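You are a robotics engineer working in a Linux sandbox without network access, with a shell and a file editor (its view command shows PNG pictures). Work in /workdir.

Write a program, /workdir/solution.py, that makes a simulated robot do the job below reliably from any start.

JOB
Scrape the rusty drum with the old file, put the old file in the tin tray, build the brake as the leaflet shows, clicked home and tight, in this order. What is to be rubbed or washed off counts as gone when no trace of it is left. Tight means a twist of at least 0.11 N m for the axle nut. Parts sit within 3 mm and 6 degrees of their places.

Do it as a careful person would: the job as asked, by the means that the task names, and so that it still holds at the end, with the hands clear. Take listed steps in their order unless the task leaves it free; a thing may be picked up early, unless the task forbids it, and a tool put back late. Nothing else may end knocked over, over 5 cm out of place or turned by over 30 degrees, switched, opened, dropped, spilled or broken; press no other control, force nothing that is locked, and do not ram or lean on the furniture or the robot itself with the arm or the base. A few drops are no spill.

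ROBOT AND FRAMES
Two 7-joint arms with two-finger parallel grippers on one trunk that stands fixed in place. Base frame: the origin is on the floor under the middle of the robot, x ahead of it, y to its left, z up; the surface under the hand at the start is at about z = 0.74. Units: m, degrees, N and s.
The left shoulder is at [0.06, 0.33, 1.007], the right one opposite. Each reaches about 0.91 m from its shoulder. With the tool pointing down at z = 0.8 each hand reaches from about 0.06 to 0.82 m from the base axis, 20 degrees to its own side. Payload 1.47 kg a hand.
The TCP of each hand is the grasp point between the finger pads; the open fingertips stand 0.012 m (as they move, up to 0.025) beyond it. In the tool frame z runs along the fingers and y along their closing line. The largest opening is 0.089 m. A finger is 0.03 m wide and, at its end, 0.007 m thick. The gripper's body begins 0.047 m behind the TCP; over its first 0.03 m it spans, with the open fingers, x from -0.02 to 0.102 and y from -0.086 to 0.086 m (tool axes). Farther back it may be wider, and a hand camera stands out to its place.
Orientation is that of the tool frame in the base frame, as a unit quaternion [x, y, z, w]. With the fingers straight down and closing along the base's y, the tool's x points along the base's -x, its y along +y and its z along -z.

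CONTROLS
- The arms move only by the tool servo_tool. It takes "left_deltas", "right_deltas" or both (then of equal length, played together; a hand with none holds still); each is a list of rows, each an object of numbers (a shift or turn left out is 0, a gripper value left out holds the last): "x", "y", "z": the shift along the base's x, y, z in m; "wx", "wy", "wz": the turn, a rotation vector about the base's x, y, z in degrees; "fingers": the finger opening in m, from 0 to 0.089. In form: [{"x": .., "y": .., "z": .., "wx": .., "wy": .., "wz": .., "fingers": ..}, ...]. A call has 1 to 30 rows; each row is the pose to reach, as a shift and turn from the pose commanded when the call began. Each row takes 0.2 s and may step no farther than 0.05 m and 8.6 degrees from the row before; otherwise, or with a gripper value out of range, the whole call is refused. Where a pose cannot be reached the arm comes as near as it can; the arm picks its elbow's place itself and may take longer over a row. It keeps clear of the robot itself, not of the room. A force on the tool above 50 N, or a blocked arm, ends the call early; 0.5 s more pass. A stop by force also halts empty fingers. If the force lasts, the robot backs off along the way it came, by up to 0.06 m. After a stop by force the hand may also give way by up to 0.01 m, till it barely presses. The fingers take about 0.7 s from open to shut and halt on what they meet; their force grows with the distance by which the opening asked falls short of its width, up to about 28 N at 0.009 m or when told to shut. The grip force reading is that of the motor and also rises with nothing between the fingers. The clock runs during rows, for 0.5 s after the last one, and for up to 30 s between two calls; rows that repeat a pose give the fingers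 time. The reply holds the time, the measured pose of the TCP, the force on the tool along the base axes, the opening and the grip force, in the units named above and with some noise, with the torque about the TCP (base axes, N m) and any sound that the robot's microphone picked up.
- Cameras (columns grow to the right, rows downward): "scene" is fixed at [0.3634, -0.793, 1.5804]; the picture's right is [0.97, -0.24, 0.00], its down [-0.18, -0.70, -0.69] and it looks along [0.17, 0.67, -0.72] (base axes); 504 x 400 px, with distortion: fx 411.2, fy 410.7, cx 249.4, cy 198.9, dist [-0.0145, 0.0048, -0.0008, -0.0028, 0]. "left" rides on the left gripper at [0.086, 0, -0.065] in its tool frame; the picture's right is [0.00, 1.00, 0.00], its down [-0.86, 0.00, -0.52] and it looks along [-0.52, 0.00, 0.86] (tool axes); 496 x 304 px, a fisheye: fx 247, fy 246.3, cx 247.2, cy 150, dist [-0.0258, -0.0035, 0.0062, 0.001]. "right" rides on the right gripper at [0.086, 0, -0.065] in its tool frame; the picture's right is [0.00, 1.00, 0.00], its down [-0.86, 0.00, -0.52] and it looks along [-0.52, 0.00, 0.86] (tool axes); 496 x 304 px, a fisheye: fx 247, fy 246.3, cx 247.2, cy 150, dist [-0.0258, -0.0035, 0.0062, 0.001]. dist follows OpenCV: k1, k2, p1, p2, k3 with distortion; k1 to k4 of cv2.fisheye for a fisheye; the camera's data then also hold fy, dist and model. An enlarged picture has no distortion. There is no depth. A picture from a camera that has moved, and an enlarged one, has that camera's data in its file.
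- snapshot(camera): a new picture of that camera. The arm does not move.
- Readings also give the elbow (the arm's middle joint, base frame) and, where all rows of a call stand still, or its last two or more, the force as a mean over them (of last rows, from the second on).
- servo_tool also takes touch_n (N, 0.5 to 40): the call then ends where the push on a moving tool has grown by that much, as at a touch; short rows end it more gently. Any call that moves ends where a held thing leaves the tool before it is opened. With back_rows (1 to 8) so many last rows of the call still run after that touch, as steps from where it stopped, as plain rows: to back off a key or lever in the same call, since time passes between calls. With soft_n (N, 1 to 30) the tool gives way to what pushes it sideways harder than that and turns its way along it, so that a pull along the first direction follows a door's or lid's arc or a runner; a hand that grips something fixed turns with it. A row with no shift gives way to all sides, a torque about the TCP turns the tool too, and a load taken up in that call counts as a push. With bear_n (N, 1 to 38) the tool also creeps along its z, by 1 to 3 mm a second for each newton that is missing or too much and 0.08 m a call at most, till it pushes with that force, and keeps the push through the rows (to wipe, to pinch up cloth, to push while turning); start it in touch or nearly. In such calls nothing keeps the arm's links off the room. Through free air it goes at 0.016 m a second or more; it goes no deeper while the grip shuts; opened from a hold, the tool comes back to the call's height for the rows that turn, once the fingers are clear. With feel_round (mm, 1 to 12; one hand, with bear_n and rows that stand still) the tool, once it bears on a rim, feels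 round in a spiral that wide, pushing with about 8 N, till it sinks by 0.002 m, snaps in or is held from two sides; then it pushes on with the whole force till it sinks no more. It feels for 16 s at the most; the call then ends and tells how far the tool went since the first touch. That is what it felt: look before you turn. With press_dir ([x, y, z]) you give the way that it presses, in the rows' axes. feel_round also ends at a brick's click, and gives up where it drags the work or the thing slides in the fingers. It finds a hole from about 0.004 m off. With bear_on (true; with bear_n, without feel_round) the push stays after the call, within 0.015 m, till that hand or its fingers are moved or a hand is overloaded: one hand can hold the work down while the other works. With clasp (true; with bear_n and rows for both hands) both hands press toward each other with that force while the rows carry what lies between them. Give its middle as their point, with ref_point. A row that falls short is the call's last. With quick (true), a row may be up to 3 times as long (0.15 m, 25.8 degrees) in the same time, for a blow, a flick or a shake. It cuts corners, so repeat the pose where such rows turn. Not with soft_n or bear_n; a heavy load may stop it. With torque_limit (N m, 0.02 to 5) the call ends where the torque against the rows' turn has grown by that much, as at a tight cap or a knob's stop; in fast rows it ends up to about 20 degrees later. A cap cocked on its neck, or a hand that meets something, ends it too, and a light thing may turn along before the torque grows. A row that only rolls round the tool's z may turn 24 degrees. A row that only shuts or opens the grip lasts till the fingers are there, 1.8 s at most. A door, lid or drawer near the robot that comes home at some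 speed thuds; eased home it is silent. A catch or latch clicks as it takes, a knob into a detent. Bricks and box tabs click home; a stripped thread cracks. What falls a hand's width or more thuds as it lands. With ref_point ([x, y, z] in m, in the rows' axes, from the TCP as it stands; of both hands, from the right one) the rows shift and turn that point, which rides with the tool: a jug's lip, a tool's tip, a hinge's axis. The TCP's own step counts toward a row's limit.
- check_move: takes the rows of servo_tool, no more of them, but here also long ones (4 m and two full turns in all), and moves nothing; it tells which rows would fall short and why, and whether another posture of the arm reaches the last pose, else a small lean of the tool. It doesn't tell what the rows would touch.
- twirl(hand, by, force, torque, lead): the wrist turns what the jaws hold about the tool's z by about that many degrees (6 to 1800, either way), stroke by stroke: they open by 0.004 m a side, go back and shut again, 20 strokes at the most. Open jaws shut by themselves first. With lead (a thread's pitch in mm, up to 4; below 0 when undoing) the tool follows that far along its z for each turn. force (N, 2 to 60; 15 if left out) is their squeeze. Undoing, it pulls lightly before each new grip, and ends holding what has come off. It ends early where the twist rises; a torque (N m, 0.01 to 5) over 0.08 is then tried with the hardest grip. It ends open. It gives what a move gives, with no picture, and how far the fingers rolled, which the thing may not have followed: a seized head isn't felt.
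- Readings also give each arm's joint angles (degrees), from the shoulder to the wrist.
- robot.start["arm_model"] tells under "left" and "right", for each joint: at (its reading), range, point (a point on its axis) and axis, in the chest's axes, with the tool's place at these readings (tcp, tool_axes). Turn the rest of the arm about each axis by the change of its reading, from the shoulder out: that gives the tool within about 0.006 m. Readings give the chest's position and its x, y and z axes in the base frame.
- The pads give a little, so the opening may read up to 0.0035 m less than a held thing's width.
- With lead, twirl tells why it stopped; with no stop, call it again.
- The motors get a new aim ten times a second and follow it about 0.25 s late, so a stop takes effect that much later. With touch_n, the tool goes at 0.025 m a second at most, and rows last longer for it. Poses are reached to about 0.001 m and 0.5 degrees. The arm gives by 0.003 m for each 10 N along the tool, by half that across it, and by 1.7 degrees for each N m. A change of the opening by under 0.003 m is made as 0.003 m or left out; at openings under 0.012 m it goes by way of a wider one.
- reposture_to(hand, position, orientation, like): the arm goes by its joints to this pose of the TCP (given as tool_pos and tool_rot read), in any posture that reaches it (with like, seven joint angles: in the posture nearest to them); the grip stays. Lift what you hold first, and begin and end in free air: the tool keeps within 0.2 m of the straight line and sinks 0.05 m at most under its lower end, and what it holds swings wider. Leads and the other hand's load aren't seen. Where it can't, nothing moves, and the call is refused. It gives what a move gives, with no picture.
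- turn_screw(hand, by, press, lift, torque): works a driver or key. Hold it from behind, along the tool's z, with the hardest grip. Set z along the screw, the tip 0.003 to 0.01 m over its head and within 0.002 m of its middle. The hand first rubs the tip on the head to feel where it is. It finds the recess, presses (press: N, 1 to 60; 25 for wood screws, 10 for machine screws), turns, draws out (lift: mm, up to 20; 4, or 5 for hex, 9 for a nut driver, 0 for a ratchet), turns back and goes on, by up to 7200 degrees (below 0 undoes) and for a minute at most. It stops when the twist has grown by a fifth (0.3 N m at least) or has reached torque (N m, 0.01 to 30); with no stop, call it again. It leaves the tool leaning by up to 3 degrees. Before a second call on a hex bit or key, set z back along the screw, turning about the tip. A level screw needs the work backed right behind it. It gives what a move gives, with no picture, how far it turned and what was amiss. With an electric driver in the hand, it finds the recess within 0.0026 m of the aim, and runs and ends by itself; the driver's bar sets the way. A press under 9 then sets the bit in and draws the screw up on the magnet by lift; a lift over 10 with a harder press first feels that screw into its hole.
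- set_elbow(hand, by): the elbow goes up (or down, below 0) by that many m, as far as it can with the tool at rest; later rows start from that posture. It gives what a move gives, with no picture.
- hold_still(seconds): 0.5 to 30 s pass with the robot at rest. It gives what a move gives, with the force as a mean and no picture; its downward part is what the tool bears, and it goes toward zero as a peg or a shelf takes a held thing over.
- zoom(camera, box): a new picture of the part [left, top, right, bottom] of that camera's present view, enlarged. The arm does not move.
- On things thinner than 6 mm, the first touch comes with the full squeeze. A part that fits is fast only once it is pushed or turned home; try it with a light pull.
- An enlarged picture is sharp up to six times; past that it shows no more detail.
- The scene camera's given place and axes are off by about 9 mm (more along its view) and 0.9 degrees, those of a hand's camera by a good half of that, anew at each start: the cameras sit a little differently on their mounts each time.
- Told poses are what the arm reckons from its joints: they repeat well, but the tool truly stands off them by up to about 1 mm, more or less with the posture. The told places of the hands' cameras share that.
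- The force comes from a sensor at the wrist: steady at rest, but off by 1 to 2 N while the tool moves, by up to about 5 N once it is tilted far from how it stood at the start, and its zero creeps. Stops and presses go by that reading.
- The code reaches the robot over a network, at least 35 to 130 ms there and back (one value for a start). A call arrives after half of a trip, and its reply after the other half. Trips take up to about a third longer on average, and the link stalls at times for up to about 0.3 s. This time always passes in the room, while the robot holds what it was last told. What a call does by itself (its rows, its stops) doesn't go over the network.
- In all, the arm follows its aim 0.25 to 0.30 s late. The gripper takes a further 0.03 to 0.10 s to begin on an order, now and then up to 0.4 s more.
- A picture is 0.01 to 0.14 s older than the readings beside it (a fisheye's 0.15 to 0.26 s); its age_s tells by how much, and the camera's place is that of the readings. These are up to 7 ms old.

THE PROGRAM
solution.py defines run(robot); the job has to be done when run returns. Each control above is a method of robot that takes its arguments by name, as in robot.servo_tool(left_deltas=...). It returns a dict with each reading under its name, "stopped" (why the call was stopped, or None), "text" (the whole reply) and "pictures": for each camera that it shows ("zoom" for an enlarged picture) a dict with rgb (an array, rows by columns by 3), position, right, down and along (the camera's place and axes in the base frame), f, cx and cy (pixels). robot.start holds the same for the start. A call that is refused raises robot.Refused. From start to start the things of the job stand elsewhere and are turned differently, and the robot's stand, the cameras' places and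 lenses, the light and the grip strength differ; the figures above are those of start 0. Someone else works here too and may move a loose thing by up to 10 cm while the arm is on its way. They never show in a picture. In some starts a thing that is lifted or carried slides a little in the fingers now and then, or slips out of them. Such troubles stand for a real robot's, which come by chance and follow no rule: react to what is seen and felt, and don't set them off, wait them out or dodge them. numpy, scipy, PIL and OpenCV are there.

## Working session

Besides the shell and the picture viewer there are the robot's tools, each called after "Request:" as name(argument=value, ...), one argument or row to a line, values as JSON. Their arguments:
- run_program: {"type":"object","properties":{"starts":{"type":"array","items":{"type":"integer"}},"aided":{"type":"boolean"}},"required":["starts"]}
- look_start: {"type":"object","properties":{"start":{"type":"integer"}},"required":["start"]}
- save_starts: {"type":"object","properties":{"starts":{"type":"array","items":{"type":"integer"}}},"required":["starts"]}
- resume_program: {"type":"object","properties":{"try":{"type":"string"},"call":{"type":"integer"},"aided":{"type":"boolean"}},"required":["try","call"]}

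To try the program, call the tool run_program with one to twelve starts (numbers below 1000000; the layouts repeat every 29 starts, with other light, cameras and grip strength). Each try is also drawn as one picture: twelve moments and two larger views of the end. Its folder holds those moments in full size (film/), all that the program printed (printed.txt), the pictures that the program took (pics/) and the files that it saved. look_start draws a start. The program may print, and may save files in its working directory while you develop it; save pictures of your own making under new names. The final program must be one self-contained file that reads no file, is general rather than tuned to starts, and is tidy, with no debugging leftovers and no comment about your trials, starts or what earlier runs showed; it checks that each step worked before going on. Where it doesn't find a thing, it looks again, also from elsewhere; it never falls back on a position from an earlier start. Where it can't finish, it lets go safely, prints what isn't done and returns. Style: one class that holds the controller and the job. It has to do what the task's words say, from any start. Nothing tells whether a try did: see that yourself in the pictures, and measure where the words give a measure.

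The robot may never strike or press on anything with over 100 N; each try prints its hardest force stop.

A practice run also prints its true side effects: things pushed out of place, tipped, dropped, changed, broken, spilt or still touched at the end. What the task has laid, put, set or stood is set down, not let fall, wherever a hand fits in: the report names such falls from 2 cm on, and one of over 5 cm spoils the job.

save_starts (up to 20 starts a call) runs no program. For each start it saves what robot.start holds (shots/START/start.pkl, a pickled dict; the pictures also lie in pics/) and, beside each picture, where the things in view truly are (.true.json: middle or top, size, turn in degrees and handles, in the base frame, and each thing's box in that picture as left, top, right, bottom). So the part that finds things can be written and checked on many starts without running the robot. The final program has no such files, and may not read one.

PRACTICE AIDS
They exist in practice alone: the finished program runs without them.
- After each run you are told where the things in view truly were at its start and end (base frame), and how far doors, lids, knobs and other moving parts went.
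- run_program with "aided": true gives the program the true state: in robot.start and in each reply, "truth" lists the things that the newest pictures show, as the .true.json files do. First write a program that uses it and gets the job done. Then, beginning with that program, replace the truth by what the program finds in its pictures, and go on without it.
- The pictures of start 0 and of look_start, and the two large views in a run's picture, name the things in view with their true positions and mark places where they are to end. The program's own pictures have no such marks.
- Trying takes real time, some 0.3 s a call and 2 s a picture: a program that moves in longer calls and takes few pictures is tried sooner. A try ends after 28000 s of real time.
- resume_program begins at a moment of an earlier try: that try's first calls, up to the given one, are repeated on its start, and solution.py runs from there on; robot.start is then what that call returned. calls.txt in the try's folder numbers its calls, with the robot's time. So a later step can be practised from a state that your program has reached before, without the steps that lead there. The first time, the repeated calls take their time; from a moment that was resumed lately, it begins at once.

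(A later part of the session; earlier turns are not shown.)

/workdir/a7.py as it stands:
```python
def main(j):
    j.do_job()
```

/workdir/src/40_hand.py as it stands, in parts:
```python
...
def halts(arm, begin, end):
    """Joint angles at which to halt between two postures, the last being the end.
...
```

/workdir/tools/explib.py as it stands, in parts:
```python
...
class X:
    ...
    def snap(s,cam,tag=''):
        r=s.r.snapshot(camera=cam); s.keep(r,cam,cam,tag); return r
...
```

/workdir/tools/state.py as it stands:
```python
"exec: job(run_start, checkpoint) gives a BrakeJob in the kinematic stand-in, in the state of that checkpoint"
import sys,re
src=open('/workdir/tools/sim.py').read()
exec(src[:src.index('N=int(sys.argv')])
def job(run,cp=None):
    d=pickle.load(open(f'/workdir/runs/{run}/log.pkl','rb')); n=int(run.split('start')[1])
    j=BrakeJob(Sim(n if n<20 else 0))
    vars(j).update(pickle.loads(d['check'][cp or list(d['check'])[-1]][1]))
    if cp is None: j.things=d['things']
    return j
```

Request:
run_program(
  starts=[3,5,10,12,14,15,16,18],
)

```text
start 3: the program ran to its end; ended at 1299 s after 984 calls; force stops 0; side effects: none; picture: runs/040_start3/film.png
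truly, at the start (base frame, m): old file middle [0.419, -0.082, 0.752], turned -91.0 degrees; rusty drum middle [0.641, -0.351, 0.776], turned -70.0 degrees; tray top [0.396, -0.396, 0.744], turned -86.0 degrees; new brake shoe middle [0.53, 0.115, 0.755], turned 101.0 degrees; hold-down spring middle [0.699, 0.461, 0.747], turned 116.0 degrees; wheel bearing middle [0.545, 0.471, 0.746], turned 101.0 degrees; new brake shoe middle [0.711, 0.093, 0.755], turned 90.0 degrees; wheel bearing middle [0.762, 0.014, 0.746], turned -173.0 degrees; bearing spacer middle [0.65, 0.309, 0.772], turned -116.0 degrees; wheel cylinder middle [0.549, 0.281, 0.763], turned -135.0 degrees; return spring middle [0.381, 0.233, 0.745], turned 48.0 degrees; spring retainer middle [0.629, 0.474, 0.744], turned 156.0 degrees; return spring middle [0.688, 0.378, 0.757], turned -3.0 degrees; spring retainer middle [0.605, 0.227, 0.756], turned -26.0 degrees; axle nut middle [0.507, 0.207, 0.746], turned 14.0 degrees; grease cap middle [0.684, 0.243, 0.77], turned -84.0 degrees
truly, at the end (base frame, m): old file middle [0.419, -0.082, 0.752], turned -91.0 degrees; rusty drum middle [0.641, -0.351, 0.776], turned -70.0 degrees; tray top [0.396, -0.396, 0.744], turned -86.0 degrees; new brake shoe middle [0.53, 0.115, 0.755], turned 101.0 degrees; hold-down spring middle [0.699, 0.461, 0.747], turned 116.0 degrees; wheel bearing middle [0.545, 0.471, 0.746], turned 101.0 degrees; new brake shoe middle [0.711, 0.093, 0.755], turned 90.0 degrees; hold-down spring middle [0.685, 0.031, 0.747], turned 88.0 degrees; wheel bearing middle [0.762, 0.014, 0.746], turned -173.0 degrees; bearing spacer middle [0.65, 0.309, 0.772], turned -116.0 degrees; wheel cylinder middle [0.549, 0.281, 0.763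], turned -135.0 degrees; return spring middle [0.381, 0.233, 0.745], turned 48.0 degrees; spring retainer middle [0.629, 0.474, 0.744], turned 156.0 degrees; return spring middle [0.688, 0.378, 0.757], turned -3.0 degrees; spring retainer middle [0.605, 0.227, 0.756], turned -26.0 degrees; axle nut middle [0.507, 0.207, 0.746], turned 14.0 degrees
Looking again: not found: coil
Looking again: not found: coil
Looking again: not found: coil
Looking again: not found: coil
Looking again: not found: coil
Looking again: not found: coil
Stopped, because it went wrong too often
Not done: finding the things, scraping the drum, putting the file in the tray, turning the drum over, fitting 
['== CHECKPOINT 0new call 27 t53'] .#984 t1299 repos l [ 341.1  479.8 1067.9] F [-1.1  0.4 -0.1] M [ -7 -16  -2] w88.9 g0 n0

start 5: the program ran to its end; ended at 3175 s after 1883 calls; force stops 0; side effects: none; picture: runs/040_start5/film.png
truly, at the start (base frame, m): old file middle [0.412, -0.131, 0.752], turned -81.0 degrees; rusty drum middle [0.644, -0.377, 0.776], turned -20.0 degrees; tray top [0.411, -0.459, 0.744], turned -97.0 degrees; new brake shoe middle [0.402, 0.119, 0.755], turned -146.0 degrees; hold-down spring middle [0.785, 0.366, 0.747], turned 120.0 degrees; wheel bearing middle [0.642, 0.478, 0.746], turned 153.0 degrees; new brake shoe middle [0.755, 0.016, 0.755], turned -154.0 degrees; hold-down spring middle [0.575, 0.407, 0.747], turned 118.0 degrees; wheel bearing middle [0.637, 0.336, 0.758], turned 167.0 degrees; bearing spacer middle [0.424, 0.279, 0.772], turned -117.0 degrees; wheel cylinder middle [0.603, 0.252, 0.763], turned -58.0 degrees; return spring middle [0.704, 0.206, 0.757], turned 13.0 degrees; spring retainer middle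 [0.368, 0.263, 0.744], turned -23.0 degrees; return spring middle [0.75, 0.278, 0.757], turned 179.0 degrees; spring retainer middle [0.48, 0.276, 0.756], turned -111.0 degrees; axle nut middle [0.695, 0.353, 0.758], turned 180.0 degrees
truly, at the end (base frame, m): 
Looking again: a thing slipped out of the fingers
Looking again: the shoe is not home
Looking again: the shoe is not where it was drawn
Looking again: the shoe is not where it was
Looking again: the shoe is not where it was
Looking again: not found: shoe
Looking again: not found: shoe
Looking again: not found: shoe
Stopped, because it went wrong too often
Not done: fitting the shoe, fitting the spring, fitting the spring, fitting the coil, fitting the coil, fittin
['== CHECKPOINT 6shoe call 893 t1606'] .#1883 t3175 repos r [ 339.3 -479.9 1067. ] F [2.2 0.1 0. ] M [ 0 34  0] w88.8 g0 n0

start 10: the program ran to its end; ended at 2445 s after 1373 calls; force stops 1, the hardest at 50 N; side effects: none; picture: runs/040_start10/film.png
truly, at the start (base frame, m): old file middle [0.349, 0.007, 0.752], turned 77.0 degrees; rusty drum middle [0.616, -0.425, 0.776], turned -3.0 degrees; tray top [0.399, -0.485, 0.744], turned -93.0 degrees; new brake shoe middle [0.534, 0.102, 0.755], turned 87.0 degrees; hold-down spring middle [0.45, 0.395, 0.747], turned -34.0 degrees; wheel bearing middle [0.587, 0.475, 0.746], turned -157.0 degrees; new brake shoe middle [0.696, 0.061, 0.755], turned -27.0 degrees; hold-down spring middle [0.36, 0.365, 0.747], turned 12.0 degrees; wheel bearing middle [0.611, 0.332, 0.758], turned -87.0 degrees; bearing spacer middle [0.431, 0.28, 0.772], turned 80.0 degrees; wheel cylinder middle [0.615, 0.257, 0.763], turned -101.0 degrees; return spring middle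 [0.516, 0.397, 0.756], turned -82.0 degrees; spring retainer middle [0.415, 0.136, 0.744], turned 162.0 degrees; return spring middle [0.519, 0.239, 0.757], turned 154.0 degrees; spring retainer middle [0.828, 0.234, 0.744], turned -125.0 degrees; axle nut middle [0.308, 0.3, 0.746], turned -5.0 degrees
truly, at the end (base frame, m): old file middle [0.399, -0.492, 0.756], turned 87.0 degrees; rusty drum middle [0.563, -0.11, 0.839], turned 44.0 degrees; tray top [0.399, -0.485, 0.744], turned -93.0 degrees; new brake shoe middle [0.563, -0.053, 0.815], turned 90.0 degrees; hold-down spring middle [0.563, -0.042, 0.823], turned 153.0 degrees; wheel bearing middle [0.563, -0.11, 0.87], turned 123.0 degrees; new brake shoe middle [0.564, -0.167, 0.815], turned -89.0 degrees; hold-down spring middle [0.565, -0.18, 0.823], turned -69.0 degrees; wheel bearing middle [0.563, -0.11, 0.818], turned -106.0 degrees; bearing spacer middle [0.563, -0.11, 0.844], turned 33.0 degrees; wheel cylinder middle [0.629, -0.11, 0.814], turned 90.0 degrees; return spring middle [0.523, -0.11, 0.817], turned 90.0 degrees; spring retainer middle [0.563, -0.041, 0.835], turned 141.0 degrees; return spring middle [0.603, -0.11, 0.817], turned -90.0 degrees; axle nut middle [0.563, -0.11, 0.882], turned -89.0 degrees; grease cap middle [0.563, -0.11, 0.882], turned -98.0 degrees
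Looking again: the spring is not home
Looking again: the spring is not where it was drawn
Done.
['== CHECKPOINT 18cap call 1324 t2373'] .#1373 t2445 repos r [ 340.1 -480.4 1066.7] F [ 0.3 -0.1 -0.6] M [4 2 1] w0.0 g20 n0

start 12: the program ran to its end; ended at 3049 s after 1961 calls; force stops 0; side effects: none; picture: runs/040_start12/film.png
truly, at the start (base frame, m): old file middle [0.315, 0.045, 0.752], turned -85.0 degrees; rusty drum middle [0.554, -0.203, 0.776], turned 11.0 degrees; tray top [0.348, -0.262, 0.744], turned -95.0 degrees; new brake shoe middle [0.39, 0.22, 0.755], turned -179.0 degrees; hold-down spring middle [0.422, 0.414, 0.759], turned 55.0 degrees; wheel bearing middle [0.728, 0.315, 0.746], turned 92.0 degrees; new brake shoe middle [0.659, 0.08, 0.755], turned 176.0 degrees; hold-down spring middle [0.503, 0.448, 0.759], turned 83.0 degrees; wheel bearing middle [0.619, 0.593, 0.746], turned 67.0 degrees; bearing spacer middle [0.549, 0.381, 0.772], turned 156.0 degrees; wheel cylinder middle [0.49, 0.577, 0.751], turned -164.0 degrees; return spring middle [0.341, 0.371, 0.757], turned 51.0 degrees; spring retainer middle [0.476, 0.224, 0.744], turned -145.0 degrees; return spring middle [0.439, 0.505, 0.757], turned -103.0 degrees; spring retainer middle [0.266, 0.308, 0.744], turned 166.0 degrees; axle nut middle [0.26, 0.389, 0.746], turned 113.0 degrees
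truly, at the end (base frame, m): 
Looking again: a thing slipped out of the fingers
Looking again: not found: bearing
Looking again: not found: bearing
Looking again: not found: bearing
Looking again: not found: bearing
Looking again: not found: bearing
Stopped, because it went wrong too often
Not done: fitting the bearing, fitting the spacer, fitting the drum, fitting the bearing, fitting the nut, fit
['== CHECKPOINT 13bearing call 894 t1545'] .#1961 t3049 repos r [ 339.2 -479.  1067. ] F [0.8 0.2 1.1] M [-5  7 -3] w88.9 g0 n0

start 14: the program ran to its end; ended at 2136 s after 1138 calls; force stops 0; side effects: none; picture: runs/040_start14/film.png
truly, at the start (base frame, m): old file middle [0.36, 0.001, 0.752], turned -95.0 degrees; rusty drum middle [0.602, -0.295, 0.776], turned -144.0 degrees; tray top [0.384, -0.359, 0.744], turned -92.0 degrees; new brake shoe middle [0.473, 0.173, 0.755], turned 90.0 degrees; wheel bearing middle [0.576, 0.401, 0.758], turned -4.0 degrees; new brake shoe middle [0.722, -0.033, 0.755], turned 150.0 degrees; hold-down spring middle [0.359, 0.424, 0.747], turned 173.0 degrees; wheel bearing middle [0.548, 0.32, 0.758], turned -159.0 degrees; bearing spacer middle [0.696, 0.506, 0.76], turned -93.0 degrees; wheel cylinder middle [0.626, 0.126, 0.751], turned 0.0 degrees; return spring middle [0.379, 0.236, 0.745], turned 177.0 degrees; spring retainer middle [0.631, 0.373, 0.756], turned 127.0 degrees; return spring middle [0.545, 0.467, 0.757], turned 179.0 degrees; spring retainer middle [0.461, 0.114, 0.744], turned -26.0 degrees; axle nut middle [0.363, 0.518, 0.746], turned -13.0 degrees; grease cap middle [0.772, 0.449, 0.758], turned -91.0 degrees
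truly, at the end (base frame, m): old file middle [0.384, -0.364, 0.756], turned 89.0 degrees; rusty drum middle [0.563, -0.01, 0.839], turned 125.0 degrees; tray top [0.384, -0.359, 0.744], turned -92.0 degrees; new brake shoe middle [0.564, 0.047, 0.815], turned 90.0 degrees; wheel bearing middle [0.563, -0.01, 0.818], turned -50.0 degrees; new brake shoe middle [0.563, -0.067, 0.815], turned -90.0 degrees; hold-down spring middle [0.563, -0.08, 0.823], turned 84.0 degrees; wheel bearing middle [0.563, -0.01, 0.87], turned 164.0 degrees; bearing spacer middle [0.563, -0.01, 0.844], turned 148.0 degrees; wheel cylinder middle [0.629, -0.01, 0.814], turned 90.0 degrees; return spring middle [0.603, -0.01, 0.817], turned 90.0 degrees; spring retainer middle [0.563, 0.059, 0.835], turned 84.0 degrees; return spring middle [0.523, -0.01, 0.817], turned -90.0 degrees; spring retainer middle [0.563, -0.079, 0.835], turned -80.0 degrees; axle nut middle [0.563, -0.01, 0.882], turned -88.0 degrees; grease cap middle [0.563, -0.01, 0.882], turned -130.0 degrees
Done.
['== CHECKPOINT 18cap call 1092 t2071'] .#1138 t2135 repos l [ 339.4  480.  1067.6] F [ 0.1 -0.5 -0.3] M [5 0 1] w0.0 g23 n0

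start 15: the program ran to its end; ended at 2198 s after 1204 calls; force stops 0; side effects: none; picture: runs/040_start15/film.png
truly, at the start (base frame, m): old file middle [0.317, 0.045, 0.752], turned 90.0 degrees; rusty drum middle [0.584, -0.345, 0.776], turned 57.0 degrees; tray top [0.326, -0.347, 0.744], turned -84.0 degrees; new brake shoe middle [0.445, 0.141, 0.755], turned 96.0 degrees; wheel bearing middle [0.698, 0.123, 0.746], turned 128.0 degrees; new brake shoe middle [0.665, -0.106, 0.755], turned 168.0 degrees; wheel bearing middle [0.51, 0.321, 0.758], turned -96.0 degrees; bearing spacer middle [0.461, 0.265, 0.772], turned 54.0 degrees; wheel cylinder middle [0.292, 0.244, 0.751], turned 123.0 degrees; return spring middle [0.52, 0.492, 0.745], turned -151.0 degrees; spring retainer middle [0.771, 0.434, 0.744], turned 163.0 degrees; return spring middle [0.575, 0.1, 0.745], turned 101.0 degrees; spring retainer middle [0.762, 0.243, 0.744], turned 57.0 degrees; axle nut middle [0.594, 0.356, 0.758], turned -174.0 degrees; grease cap middle [0.436, 0.401, 0.77], turned 126.0 degrees
truly, at the end (base frame, m): old file middle [0.326, -0.342, 0.756], turned -84.0 degrees; rusty drum middle [0.513, -0.06, 0.839], turned -46.0 degrees; tray top [0.326, -0.347, 0.744], turned -84.0 degrees; new brake shoe middle [0.514, -0.003, 0.815], turned 90.0 degrees; wheel bearing middle [0.513, -0.06, 0.818], turned 130.0 degrees; new brake shoe middle [0.514, -0.118, 0.815], turned -90.0 degrees; wheel bearing middle [0.513, -0.06, 0.87], turned -180.0 degrees; bearing spacer middle [0.513, -0.06, 0.844], turned 24.0 degrees; wheel cylinder middle [0.579, -0.06, 0.814], turned -90.0 degrees; return spring middle [0.473, -0.06, 0.817],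 turned -90.0 degrees; return spring middle [0.553, -0.06, 0.817], turned 91.0 degrees; axle nut middle [0.513, -0.06, 0.882], turned 150.0 degrees; grease cap middle [0.513, -0.06, 0.882], turned 67.0 degrees; tin tray middle [0.326, -0.347, 0.75], turned -84.0 degrees
Looking again: the drum is not held
Done.
['== CHECKPOINT 18cap call 1172 t2151'] .#1204 t2198 repos l [ 339.2  480.3 1067.6] F [-0.2  1.3  0. ] M [-17  -5  -2] w55.9 g0 n0

start 16: the program ran to its end; ended at 2495 s after 1289 calls; force stops 0; side effects: none; picture: runs/040_start16/film.png
truly, at the start (base frame, m): old file middle [0.374, 0.066, 0.752], turned -107.0 degrees; rusty drum middle [0.674, -0.374, 0.776], turned 30.0 degrees; tray top [0.426, -0.358, 0.744], turned -84.0 degrees; new brake shoe middle [0.525, 0.082, 0.755], turned 96.0 degrees; wheel bearing middle [0.9, 0.324, 0.746], turned -166.0 degrees; new brake shoe middle [0.738, 0.053, 0.755], turned -178.0 degrees; hold-down spring middle [0.533, 0.32, 0.759], turned 170.0 degrees; wheel bearing middle [0.685, 0.223, 0.758], turned -114.0 degrees; bearing spacer middle [0.632, 0.411, 0.76], turned -56.0 degrees; wheel cylinder middle [0.522, 0.182, 0.763], turned -69.0 degrees; return spring middle [0.483, 0.32, 0.757], turned -92.0 degrees; spring retainer middle [0.564, 0.237, 0.756], turned -87.0 degrees; return spring middle [0.411, 0.228, 0.759], turned 175.0 degrees; spring retainer middle [0.376, 0.265, 0.744], turned -105.0 degrees; axle nut middle [0.447, -0.101, 0.746], turned 29.0 degrees; grease cap middle [0.652, 0.09, 0.758], turned 174.0 degrees
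truly, at the end (base frame, m): old file middle [0.425, -0.352, 0.756], turned -84.0 degrees; rusty drum middle [0.613, -0.11, 0.839], turned -48.0 degrees; tray top [0.426, -0.358, 0.744], turned -84.0 degrees; new brake shoe middle [0.613, -0.052, 0.815], turned 90.0 degrees; wheel bearing middle [0.613, -0.11, 0.87], turned 93.0 degrees; new brake shoe middle [0.613, -0.167, 0.815], turned -89.0 degrees; wheel bearing middle [0.613, -0.11, 0.818], turned -142.0 degrees; bearing spacer middle [0.613, -0.11, 0.844], turned -99.0 degrees; wheel cylinder middle [0.679, -0.11, 0.814], turned 90.0 degrees; return spring middle [0.653, -0.11, 0.817], turned 90.0 degrees; return spring middle [0.573, -0.11, 0.817], turned -90.0 degrees; spring retainer middle [0.613, -0.041, 0.835], turned -128.0 degrees; axle nut middle [0.613, -0.11, 0.882], turned -150.0 degrees; grease cap middle [0.613, -0.11, 0.882], turned 157.0 degrees; tin tray middle [0.426, -0.358, 0.75], turned -84.0 degrees
There may be a trace of rust left.
Done.
['== CHECKPOINT 18cap call 1254 t2445'] .#1289 t2495 repos l [ 339.6  479.7 1066.5] F [-0.4  0.1  0.4] M [-2 -7  2] w55.9 g0 n0

start 18: the program ran to its end; ended at 2249 s after 1310 calls; force stops 0; side effects: none; picture: runs/040_start18/film.png
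truly, at the start (base frame, m): old file middle [0.317, 0.108, 0.752], turned 90.0 degrees; rusty drum middle [0.57, -0.367, 0.776], turned 8.0 degrees; tray top [0.348, -0.423, 0.744], turned -92.0 degrees; new brake shoe middle [0.413, 0.015, 0.755], turned 144.0 degrees; hold-down spring middle [0.669, 0.291, 0.759], turned -67.0 degrees; wheel bearing middle [0.611, 0.453, 0.746], turned 25.0 degrees; new brake shoe middle [0.653, 0.073, 0.755], turned 90.0 degrees; hold-down spring middle [0.517, 0.228, 0.759], turned -103.0 degrees; wheel bearing middle [0.528, 0.107, 0.746], turned 75.0 degrees; bearing spacer middle [0.719, 0.392, 0.76], turned 15.0 degrees; wheel cylinder middle [0.715, -0.004, 0.751], turned 165.0 degrees; return spring middle [0.608, 0.222, 0.757], turned 2.0 degrees; spring retainer middle [0.787, -0.03, 0.744], turned 41.0 degrees; return spring middle [0.343, 0.276, 0.745], turned -85.0 degrees; spring retainer middle [0.545, 0.418, 0.744], turned 57.0 degrees; axle nut middle [0.591, 0.004, 0.746], turned 120.0 degrees
truly, at the end (base frame, m): old file middle [0.348, -0.415, 0.756], turned -92.0 degrees; rusty drum middle [0.563, -0.11, 0.839], turned -53.0 degrees; tray top [0.348, -0.423, 0.744], turned -92.0 degrees; new brake shoe middle [0.563, -0.167, 0.815], turned -90.0 degrees; wheel bearing middle [0.563, -0.11, 0.87], turned 14.0 degrees; new brake shoe middle [0.563, -0.053, 0.815], turned 90.0 degrees; wheel bearing middle [0.563, -0.11, 0.818], turned 61.0 degrees; bearing spacer middle [0.563, -0.11, 0.844], turned -70.0 degrees; wheel cylinder middle [0.629, -0.11, 0.814], turned -90.0 degrees; return spring middle [0.603, -0.11, 0.817], turned 90.0 degrees; return spring middle [0.523, -0.11, 0.817], turned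 90.0 degrees; spring retainer middle [0.563, -0.041, 0.835], turned 13.0 degrees; axle nut middle [0.563, -0.11, 0.882], turned 30.0 degrees; grease cap middle [0.563, -0.11, 0.882], turned -82.0 degrees; tin tray middle [0.348, -0.423, 0.75], turned -92.0 degrees
Looking again: there is no free way for the right hand
Done.
['== CHECKPOINT 18cap call 1263 t2186'] .#1310 t2249 repos r [ 340.8 -479.3 1067.3] F [0.  0.3 0. ] M [-3 -2  2] w0.0 g21 n0
```

```bash
cd /workdir
cat runs/040_start*/detail.txt | grep -c "posture off"; cat runs/040_start*/detail.txt | grep -c REFUSED; cat runs/040_start*/detail.txt | grep "posture off" | head -8; grep -v '^ \.' runs/040_start3/detail.txt | head -14 | cut -c1-150; echo; grep -B8 -A22 "slipped" runs/040_start12/detail.txt | cut -c1-170 | grep -v "repos [lr] \[" 
```

```text
57
10
   posture off [ 8.3  0.1 -8.3 -0.2  0.4  0.1 -0.2]
   posture off [-9.9  0.1 10.   0.1 -1.2 -0.2  1.1]
   posture off [-8.  -0.   8.5  0.2 -0.8 -0.1  0.6]
   posture off [ 10.5  -0.1 -10.6   0.1   1.2   0.4  -0.9]
   posture off [ 8.4  0.  -8.4 -0.1  1.   0.4 -0.7]
   posture off [-11.3   0.3  11.9  -0.2  -0.7   0.1   0.6]
   posture off [-8.2  0.   8.1 -0.   0.2  0.3 -0.2]
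   posture off [ 7.8  0.2 -8.  -0.3  0.9  0.6 -0.5]
== CHECKPOINT 0new call 27 t53
   posture off [ 13.1   0.2 -12.7   0.    3.    0.   -2.5]
   [42] examine coil False [686.4  29.3 745.6] tilt 0
   [62] examine coil False [686.4  29.3 745.6] tilt 0
   posture off [-10.8   0.2  11.4  -0.2  -1.    0.1   0.7]
   [76] examine coil False [684.4  29.3 745.6] tilt 0
Looking again: not found: coil
   [90] examine coil False [686.4  29.3 745.6] tilt 0
   posture off [ 9.3  0.2 -9.6 -0.1  0.6  0.3 -0.3]
   [104] examine coil False [686.4  29.3 745.6] tilt 0
   posture off [-10.9   0.   11.3  -0.   -1.    0.1   0.7]
   [118] examine coil False [684.4  29.3 745.6] tilt 0
Looking again: not found: coil
   [132] examine coil False [686.4  29.3 745.6] tilt 0

 .#918 t1604 servo l [505.3  43.4 894.2] F [ 1.2 -1.1  2.9] M [18 10 -6] w39.8 g28 n2 {'bear_n': 10, 'feel_round': 2}
#918 t1604   press 10 {'feel_round': 2} left off [-1.   0.  52.5] [ 0.1 -1.3  0.2] F [ 1.2 -1.1  2.9] w 39.8
   #919 servo: the left tool went since the first touch: [-0.0004, 0.0002, -0.0003] | stopped in row 2 (left hand): it sank and bears again, or is held from two sides
 .#919 t1609 servo l [504.8  43.6 893.9] F [ 0.1 -0.8  2.9] M [14 12 11] w39.8 g28 n2 {'bear_n': 10, 'feel_round': 3.5}
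#919 t1609   press 10 {'feel_round': 3.5} left off [-1.5  0.2 52.2] [-0.7 -2.5  0.8] F [ 0.1 -0.8  2.9] w 39.8
#919 t1609   unloaded left off [-1.5  0.2 52.2] [-0.7 -2.5  0.8] F [ 0.1 -0.8  2.9] w 39.8
   #920 servo: stopped in row 3 (left hand): the held thing left the tool
 .#920 t1610 servo l [504.   43.6 937.9] F [ 0.4 -0.2  2. ] M [13 19  1] w0.0 g22 n3 
Looking again: a thing slipped out of the fingers
 .#922 t1613 servo l [504.   43.7 937.8] F [ 0.2 -0.7  2.1] M [19 17  5] w12.9 g0 n1 
 .#923 t1615 servo r [ 339.1 -479.2 1066.3] F [0.4 0.3 0.3] M [-8  2 -1] w30.0 g0 n1 
 .#924 t1616 servo l [504.   43.7 937.8] F [ 0.5 -0.6  2.2] M [19 22  3] w88.9 g0 n1 
   posture off [-10.2   0.   10.5  -0.   -1.2   0.5   0.3]
 .#950 t1645 servo r [ 339.3 -479.2 1066.4] F [0.5 0.3 0.6] M [-6  2  0] w88.9 g0 n1 
 .#965 t1669 servo l [443.9 -10.  883.9] F [-0.1 -0.7  2. ] M [12  7  4] w88.9 g0 n3 
 .#968 t1671 servo l [443.7  -9.9 920.1] F [-0.1 -0.6  2. ] M [11  7  4] w88.9 g0 n2 
```

```bash
cd /workdir && cat runs/040_start*/detail.txt | grep "posture off" | tr -d '[]' | awk '{m=0;for(i=3;i<=9;i++){a=$i<0?-$i:$i; if(a>m)m=a}; if(m>20)print}' | head; sed -n '/CHECKPOINT 13bearing/,/slipped/p' runs/040_start12/detail.txt | grep -v '^ \.' | cut -c1-150; grep "examine" runs/040_start12/detail.txt | head -5; sed -n '/^def make_shapes/,/shoe = /p' src/20_shapes.py | grep -n -i -A3 "plate\|spindle" | head -20; grep -n "bearing=" src/20_shapes.py
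```

```text
== CHECKPOINT 13bearing call 894 t1545
   [124] glance bearing [-0.  -0.3  0.1] [-0.  0. -0.] q 0.93
#906 t1576 picked bearing lean 30 left [721.2 314.2 799.5] F [ 0.1 -0.5  1.2] w 39.8
   [125] held bearing [-0.2  0.1  0.6] [ 0.  -0.5  0. ] q 0.92
#916 t1590   touch left off [ 0.5 -0.2 59.7] [ 0.1 -0.3  0.2] F [ 1.3 -1.7  1.1] w 39.8
#917 t1592   press 6  left off [ 0.3 -0.1 59.6] [-0.  -0.6  0.3] F [ 2.6 -2.1  4.4] w 39.8
   #918 servo: the left tool went since the first touch: [-0.0011, 0.0001, -0.0071] | stopped in row 2 (left hand): it sank and bears again, or is hel
#918 t1604   press 10 {'feel_round': 2} left off [-1.   0.  52.5] [ 0.1 -1.3  0.2] F [ 1.2 -1.1  2.9] w 39.8
   #919 servo: the left tool went since the first touch: [-0.0004, 0.0002, -0.0003] | stopped in row 2 (left hand): it sank and bears again, or is hel
#919 t1609   press 10 {'feel_round': 3.5} left off [-1.5  0.2 52.2] [-0.7 -2.5  0.8] F [ 0.1 -0.8  2.9] w 39.8
#919 t1609   unloaded left off [-1.5  0.2 52.2] [-0.7 -2.5  0.8] F [ 0.1 -0.8  2.9] w 39.8
   #920 servo: stopped in row 3 (left hand): the held thing left the tool
Looking again: a thing slipped out of the fingers
   [138] examine bearing False [506.7  -0.6 806.2] tilt 0
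   [140] examine bearing False [438.8  21.7 806.2] tilt 0
   [142] examine bearing False [ 892.4 -584.1  746.2] tilt 0
   [144] examine bearing False [ 413.5 -306.2  746.2] tilt 0
   [158] examine bearing False [438.9  53.7 806.2] tilt 0
33:        plate=finished(lathe([(0, -4), (101.9, -4), (101.9, 7), (99.3, 7), (99.3, 0), (0, 0)], 9, creases=[1, 2, 3, 4]),
34-                       lathe([(0, 0), (16, 0), (16, 12), (8.4, 12), (8.4, 73.5), (5.9, 76.2), (5.9, 93), (5, 94),
35-                              (0, 94)], 2.5, creases=[1, 2, 5, 7]),
36-                       *(moved(shift(x, y * s, 0), lathe([(0, 0), (r, 0), (r, top - 0.6 * r), (0.43 * r, top), (0, top)],
145:        bearing=finished(lathe([(8.7, -5), (9.7, -6), (19, -6), (19.95, -5), (19.95, 5), (19, 6), (9.7, 6), (8.7, 5)], 2.5),
```

```bash
cd /workdir && sed -n '/CHECKPOINT 5shoe/,/not found/p' runs/040_start5/detail.txt | grep -v '^ \.\|posture off' | cut -c1-170 | head -70
```

```text
== CHECKPOINT 5shoe call 551 t1070
   [94] glance shoe [ 0.2  0.1 -0.1] [-0.   0.  -0.4] q 0.63
#563 t1093 picked shoe lean 0 right [364.5 144.1 812.9] F [ 0.8  0.5 -1.2] w 7.2
   #564 servo: stopped in row 4 (right hand): the held thing left the tool
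Looking again: a thing slipped out of the fingers
   [107] examine shoe False [388.4 111.1 754.4] tilt 0
   [109] examine shoe False [ 476.5 -500.6  754.4] tilt 0
   [111] examine shoe False [ 348.1 -377.1  754.4] tilt 0
   [113] examine shoe False [ 338.5 -495.1  754.4] tilt 0
   [127] examine shoe False [388.4 113.1 754.4] tilt 0
   [129] examine shoe False [ 356.1 -377.   754.4] tilt 0
   [131] examine shoe False [ 448.1 -390.7  754.4] tilt 0
   [133] examine shoe False [ 344.4 -483.1  754.4] tilt 0
   [147] examine shoe False [ 476.5 -504.6  754.4] tilt 0
#749 t1378 surveyed
   [151] glance shoe [ 0.2 -0.3 -0. ] [-0.   0.  -0.2] q 0.64
#762 t1401 picked shoe lean 20 right [720.6  37.4 815.5] F [ 1.7  0.  -1.6] w 6.7
   [152] held shoe [-0.6 -0.  -0.3] [-0.  0.  0.] q 0.35
   [153] held shoe [-1.1  0.1  3.2] [0.  7.  0.1] q 0.47
#774 t1416   touch right off [ 0.2  0.  24.1] [-0.1  0.   0.5] F [ 1.4  0.5 -1.1] w 6.1
#775 t1419   press 6  right off [ 0.3  0.  22.4] [-0.  -0.1  0.4] F [3.3 0.4 4. ] w 6.1
   #776 servo: the right tool went since the first touch: [-0.0002, -0.0025, -0.0184] | stopped in row 2 (right hand): it sank and bears again, or is held from two sides
#776 t1425   press 10 {'feel_round': 2} right off [-0.  -2.8  3.9] [-1.7 -2.7  1.3] F [ 1.9 -0.4  1.6] w 6.1
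   #777 servo: the right tool went since the first touch: [0.0006, -0.0016, -0.0022]
#777 t1442   press 10 {'feel_round': 3.5} right off [ 0.5 -3.9  1.5] [-2.4 -3.2 -0.9] F [ 0.7 11.5  5.2] w 6.4
#780 t1446   unloaded right off [ 0.6 -4.1  1.9] [-2.4 -2.9 -0.9] F [-0.6  7.9  2.2] w 6.4
   [154] glance shoe [-0.   0.2  0.1] [-0.  -0.   0.1] q 0.27
Looking again: the shoe is not home
#834 t1512 surveyed
   [169] glance shoe [-0.3  0.1  0. ] [-0. -0. -0.] q 0.69
#846 t1538 picked shoe lean 12 left [590.5 -18.6 877.4] F [ 0.4  0.3 -0.7] w 7.2
   [170] held shoe [-0.6 -0.2  0.6] [-0.2 -0.   0.3] q 0.72
#864 t1562 set down left [480.2   2.7 876.8] F [-0.3  1.2  0.5] w 88.3
   [173] glance shoe [ 0.3 -0.2  0. ] [0.  0.  0.1] q 0.74
#875 t1582 picked shoe lean 0 left [494.6  12.5 812.7] F [-0.2  1.4 -1.2] w 7.2
   [174] held shoe [-0.5 -0.  -0.2] [-0.2 -1.   0.2] q 0.68
#885 t1597   touch left off [ 0.3  0.1 -0.3] [ 0.   0.  -0.2] F [ 0.3  1.1 -0.9] w 7.2
#886 t1599   press 6  left off [ 0.4  0.4 -0.5] [-0.4 -0.1 -0.1] F [1.2 0.5 3.5] w 7.2
#889 t1603   unloaded left off [ 0.3  0.3 -0.4] [ 0.   0.  -0.2] F [-0.3  1.1 -0.8] w 7.2
   [175] glance shoe [ 0.4  0.1 -0.4] [-0.3  0.   0.1] q 0.76
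== CHECKPOINT 6shoe call 893 t1606
   [178] examine shoe False [392.9  52.  760.8] tilt 90
Looking again: the shoe is not where it was drawn
   [192] examine shoe False [ 476.5 -500.6  754.4] tilt 0
   [194] examine shoe False [390.4 111.1 754.4] tilt 0
   [196] examine shoe False [ 348.1 -377.1  754.4] tilt 0
   [198] examine shoe False [ 338.5 -495.1  754.4] tilt 0
   [212] examine shoe False [392.4 111.1 754.4] tilt 0
   [214] examine shoe False [ 356.1 -377.   754.4] tilt 0
   [216] examine shoe False [ 448.1 -390.7  754.4] tilt 0
   [218] examine shoe False [ 344.4 -481.1  754.4] tilt 0
   [232] examine shoe False [ 476.5 -498.6  754.4] tilt 0
#1105 t1935 surveyed
   [236] examine shoe False [375.3 125.9 759.9] tilt 90
Looking again: the shoe is not where it was
   [250] examine shoe False [392.4 107.1 754.4] tilt 0
   [252] examine shoe False [ 476.5 -498.6  754.4] tilt 0
   [254] examine shoe False [ 348.1 -385.1  754.4] tilt 0
   [256] examine shoe False [ 338.5 -495.1  754.4] tilt 0
   [270] examine shoe False [390.4 113.1 754.4] tilt 0
   [272] examine shoe False [ 356.1 -375.   754.4] tilt 0
   [274] examine shoe False [ 448.1 -392.7  754.4] tilt 0
   [276] examine shoe False [ 344.4 -483.1  754.4] tilt 0
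   [290] examine shoe False [ 476.5 -506.6  754.4] tilt 0
#1292 t2226 surveyed
   [294] examine shoe False [375.5 126.  760.1] tilt 90
Looking again: the shoe is not where it was
   [308] examine shoe False [392.4 107.1 754.4] tilt 0
   [310] examine shoe False [ 476.5 -500.6  754.4] tilt 0
   [312] examine shoe False [ 348.1 -389.1  754.4] tilt 0
```

```bash
cd /workdir; wc -l src/*; ls runs | tail -12
```

```text
    15 src/00_head.py
    96 src/10_geom.py
   183 src/20_shapes.py
   326 src/30_vision.py
   295 src/40_hand.py
   327 src/50_robot.py
   149 src/55_survey.py
    48 src/58_grasping.py
   276 src/60_handling.py
   121 src/62_scrape.py
   213 src/66_drum.py
   140 src/70_brake.py
     4 src/90_run.py
  2193 total
039_start17
039_start2
039_start3
039_start5
040_start10
040_start12
040_start14
040_start15
040_start16
040_start18
040_start3
040_start5
```

```bash
cd /workdir; cat src/70_brake.py
```

```text
    # ------------------------------------------------------------ building the brake

    def seat(self, hand, goal, height):
        """Brings the load down onto its place from this height, presses it and lets go."""
        thing = self.load[hand]
        self.travel(hand, lifted(goal @ inv(thing["held"]), height + 8))
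        self.check_load(hand)
        tool = goal @ inv(thing["held"])
        self.align(hand, lifted(tool, height))
        self.rest()
        free, enough = self.force(hand), 3 if thing["kind"] in SNAPS else 1.8

        def short():
            return (self.tool(hand) - tool)[2, 3]

        self.move(hand, lifted(tool, -3), touch_n=3)
        self.press(hand, 6)
        for radius in (2, 3.5):
            if short() > enough:
                self.press(hand, 10, 0.4, feel_round=radius)
        if short() > enough:
            self.unload(hand, free)
            self.rise(hand, height + 10 - short())
            return False
        if thing["kind"] in SNAPS:
            self.press(hand, 14)
        self.unload(hand, free)
        self.let_go(hand)
        self.rise(hand, max(height, 30) + 10)
        return True

    def screw(self, hand, goal, height):
        """Sets the nut on the thread and turns it till it is tight."""
        thing = self.load[hand]
        self.travel(hand, lifted(goal @ inv(thing["held"]), height + 8))
        self.check_load(hand)
        tool = goal @ inv(thing["held"])
        self.align(hand, lifted(tool, height))
        self.rest()
        self.move(hand, tool, touch_n=3)
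        self.press(hand, 5)
        self.load[hand], thing["pose"] = None, goal
        level = self.tool(hand)[2, 3] - 2
        for _ in range(9):
            stopped = self.call("twirl", hand=hand, by=600, force=15, torque=TIGHT, lead=THREAD) or ""
            self.aim[hand], level = self.tool(hand), min(level, self.tool(hand)[2, 3])
            tight = "torque" in stopped and self.width(hand) > 25
            if tight or level < tool[2, 3] - 5:
                break
            self.fingers(hand, 31)
            self.align(hand, frame(-Z, self.aim[hand][:3, 0], np.r_[goal[:2, 3], max(level, tool[2, 3] - 2)]))
        self.fingers(hand, 31)
        self.rise(hand, 40)
        if not tight:
            thing["doubtful"] = True
            raise Surprise("the nut is not tight")
        return True

    def poke(self, thing, point):
        """Pushes on a part with the fingertips, harder and harder; tells whether it snapped."""
        clicks = self.clicks
        hand, free, height = self.put_finger(thing, point, 21)
        for force in (8, 20, 30):
            if self.clicks == clicks:
                self.press(hand, force)
        if self.clicks == clicks:
            self.follow({hand: [shift(depth * self.sink(hand)) @ self.aim[hand] for depth in range(1, 7)]}, touch_n=10)
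            self.rest()
        self.unload(hand, free)
        self.rise(hand, height + 10)
        return self.clicks > clicks

    def mount_part(self, kind, place, height):
        """Fetches a part, seats it and makes sure that it is home."""
        hand, goal = self.fetch(kind, self.plate @ place)
        thing, clicks = self.load[hand], self.clicks
        if not any((self.screw if kind == "nut" else self.seat)(hand, goal, height) for _ in range(2)):
            raise Surprise("the " + kind + " does not go in")
        thing["pose"] = goal
        pose, borne = self.glance(hand, thing, (1, 1, 1, 1, 1, 1))
        home = borne is None or borne > 0.45 and norm(apply(pose, self.shapes[kind]["middle"]) - self.ball(thing)[0]) < 3.5
        if kind in SNAPS:
            home = self.clicks > clicks or home and self.poke(thing, np.r_[goal[:2, 3], self.span(thing)[1] + 1.4])
        if not home:
            thing["doubtful"] = True
            if not self.examine(thing, 15):
                self.forget(thing)
            raise Surprise("the " + kind + " is not home")
        thing["fixed"] = True

    def recover(self):
        """Empties the hands after a surprise, but for the file, and looks at everything anew."""
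        self.rest(1)
        for hand, thing in self.load.items():
            self.aim[hand] = self.tool(hand)
            if thing is not None and not self.holds(hand):
                self.load[hand] = None
                self.forget(thing)
            if self.load[hand] is None:
                self.fingers(hand, opened(self.width(hand)))
            if self.above(self.aim[hand], self.bulk(hand)) < 120:
                self.rise(hand, 50)
        for hand, thing in self.load.items():
            if thing is not None and (hand, thing["kind"]) != ("right", "file"):
                self.park(OTHER[hand])
                self.put_aside(hand)
        self.survey()

    def attempt(self, step, *arguments):
        """Does a step; when it goes wrong, looks at everything anew and tries again."""
        for tries in range(6):
            try:
                if tries:
                    self.recover()
                return step(*arguments)
            except (Trouble, self.robot.Refused) as trouble:
                print("Looking again:", trouble)
        raise Trouble("it went wrong too often")

    def do_job(self):
        """Does the steps in their order; where one cannot be done, lets go and tells what is left."""
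        steps = [("finding the things", self.survey), ("scraping the drum", self.scrape_drum),
                 ("putting the file in the tray", self.stow_file), ("turning the drum over", self.turn_drum)]
        steps += [("fitting the drum", self.mount_drum, place) if kind == "drum" else
                  ("fitting the " + kind, self.mount_part, kind, place, height) for kind, place, height in STEPS]
        try:
            self.find_plate()
            while steps:
                self.attempt(*steps[0][1:])
                steps.pop(0)
            print("Done.")
        except (Trouble, self.robot.Refused) as trouble:
            print("Stopped, because", trouble)
            print("Not done:", ", ".join(step[0] for step in steps))
        for hand in sorted(self.arm, key=lambda hand: self.load[hand] is None):
            with suppress(Trouble, self.robot.Refused):
                if self.load[hand] is not None:
                    self.put_aside(hand)
            with suppress(Trouble, self.robot.Refused):
                self.park(hand)
```

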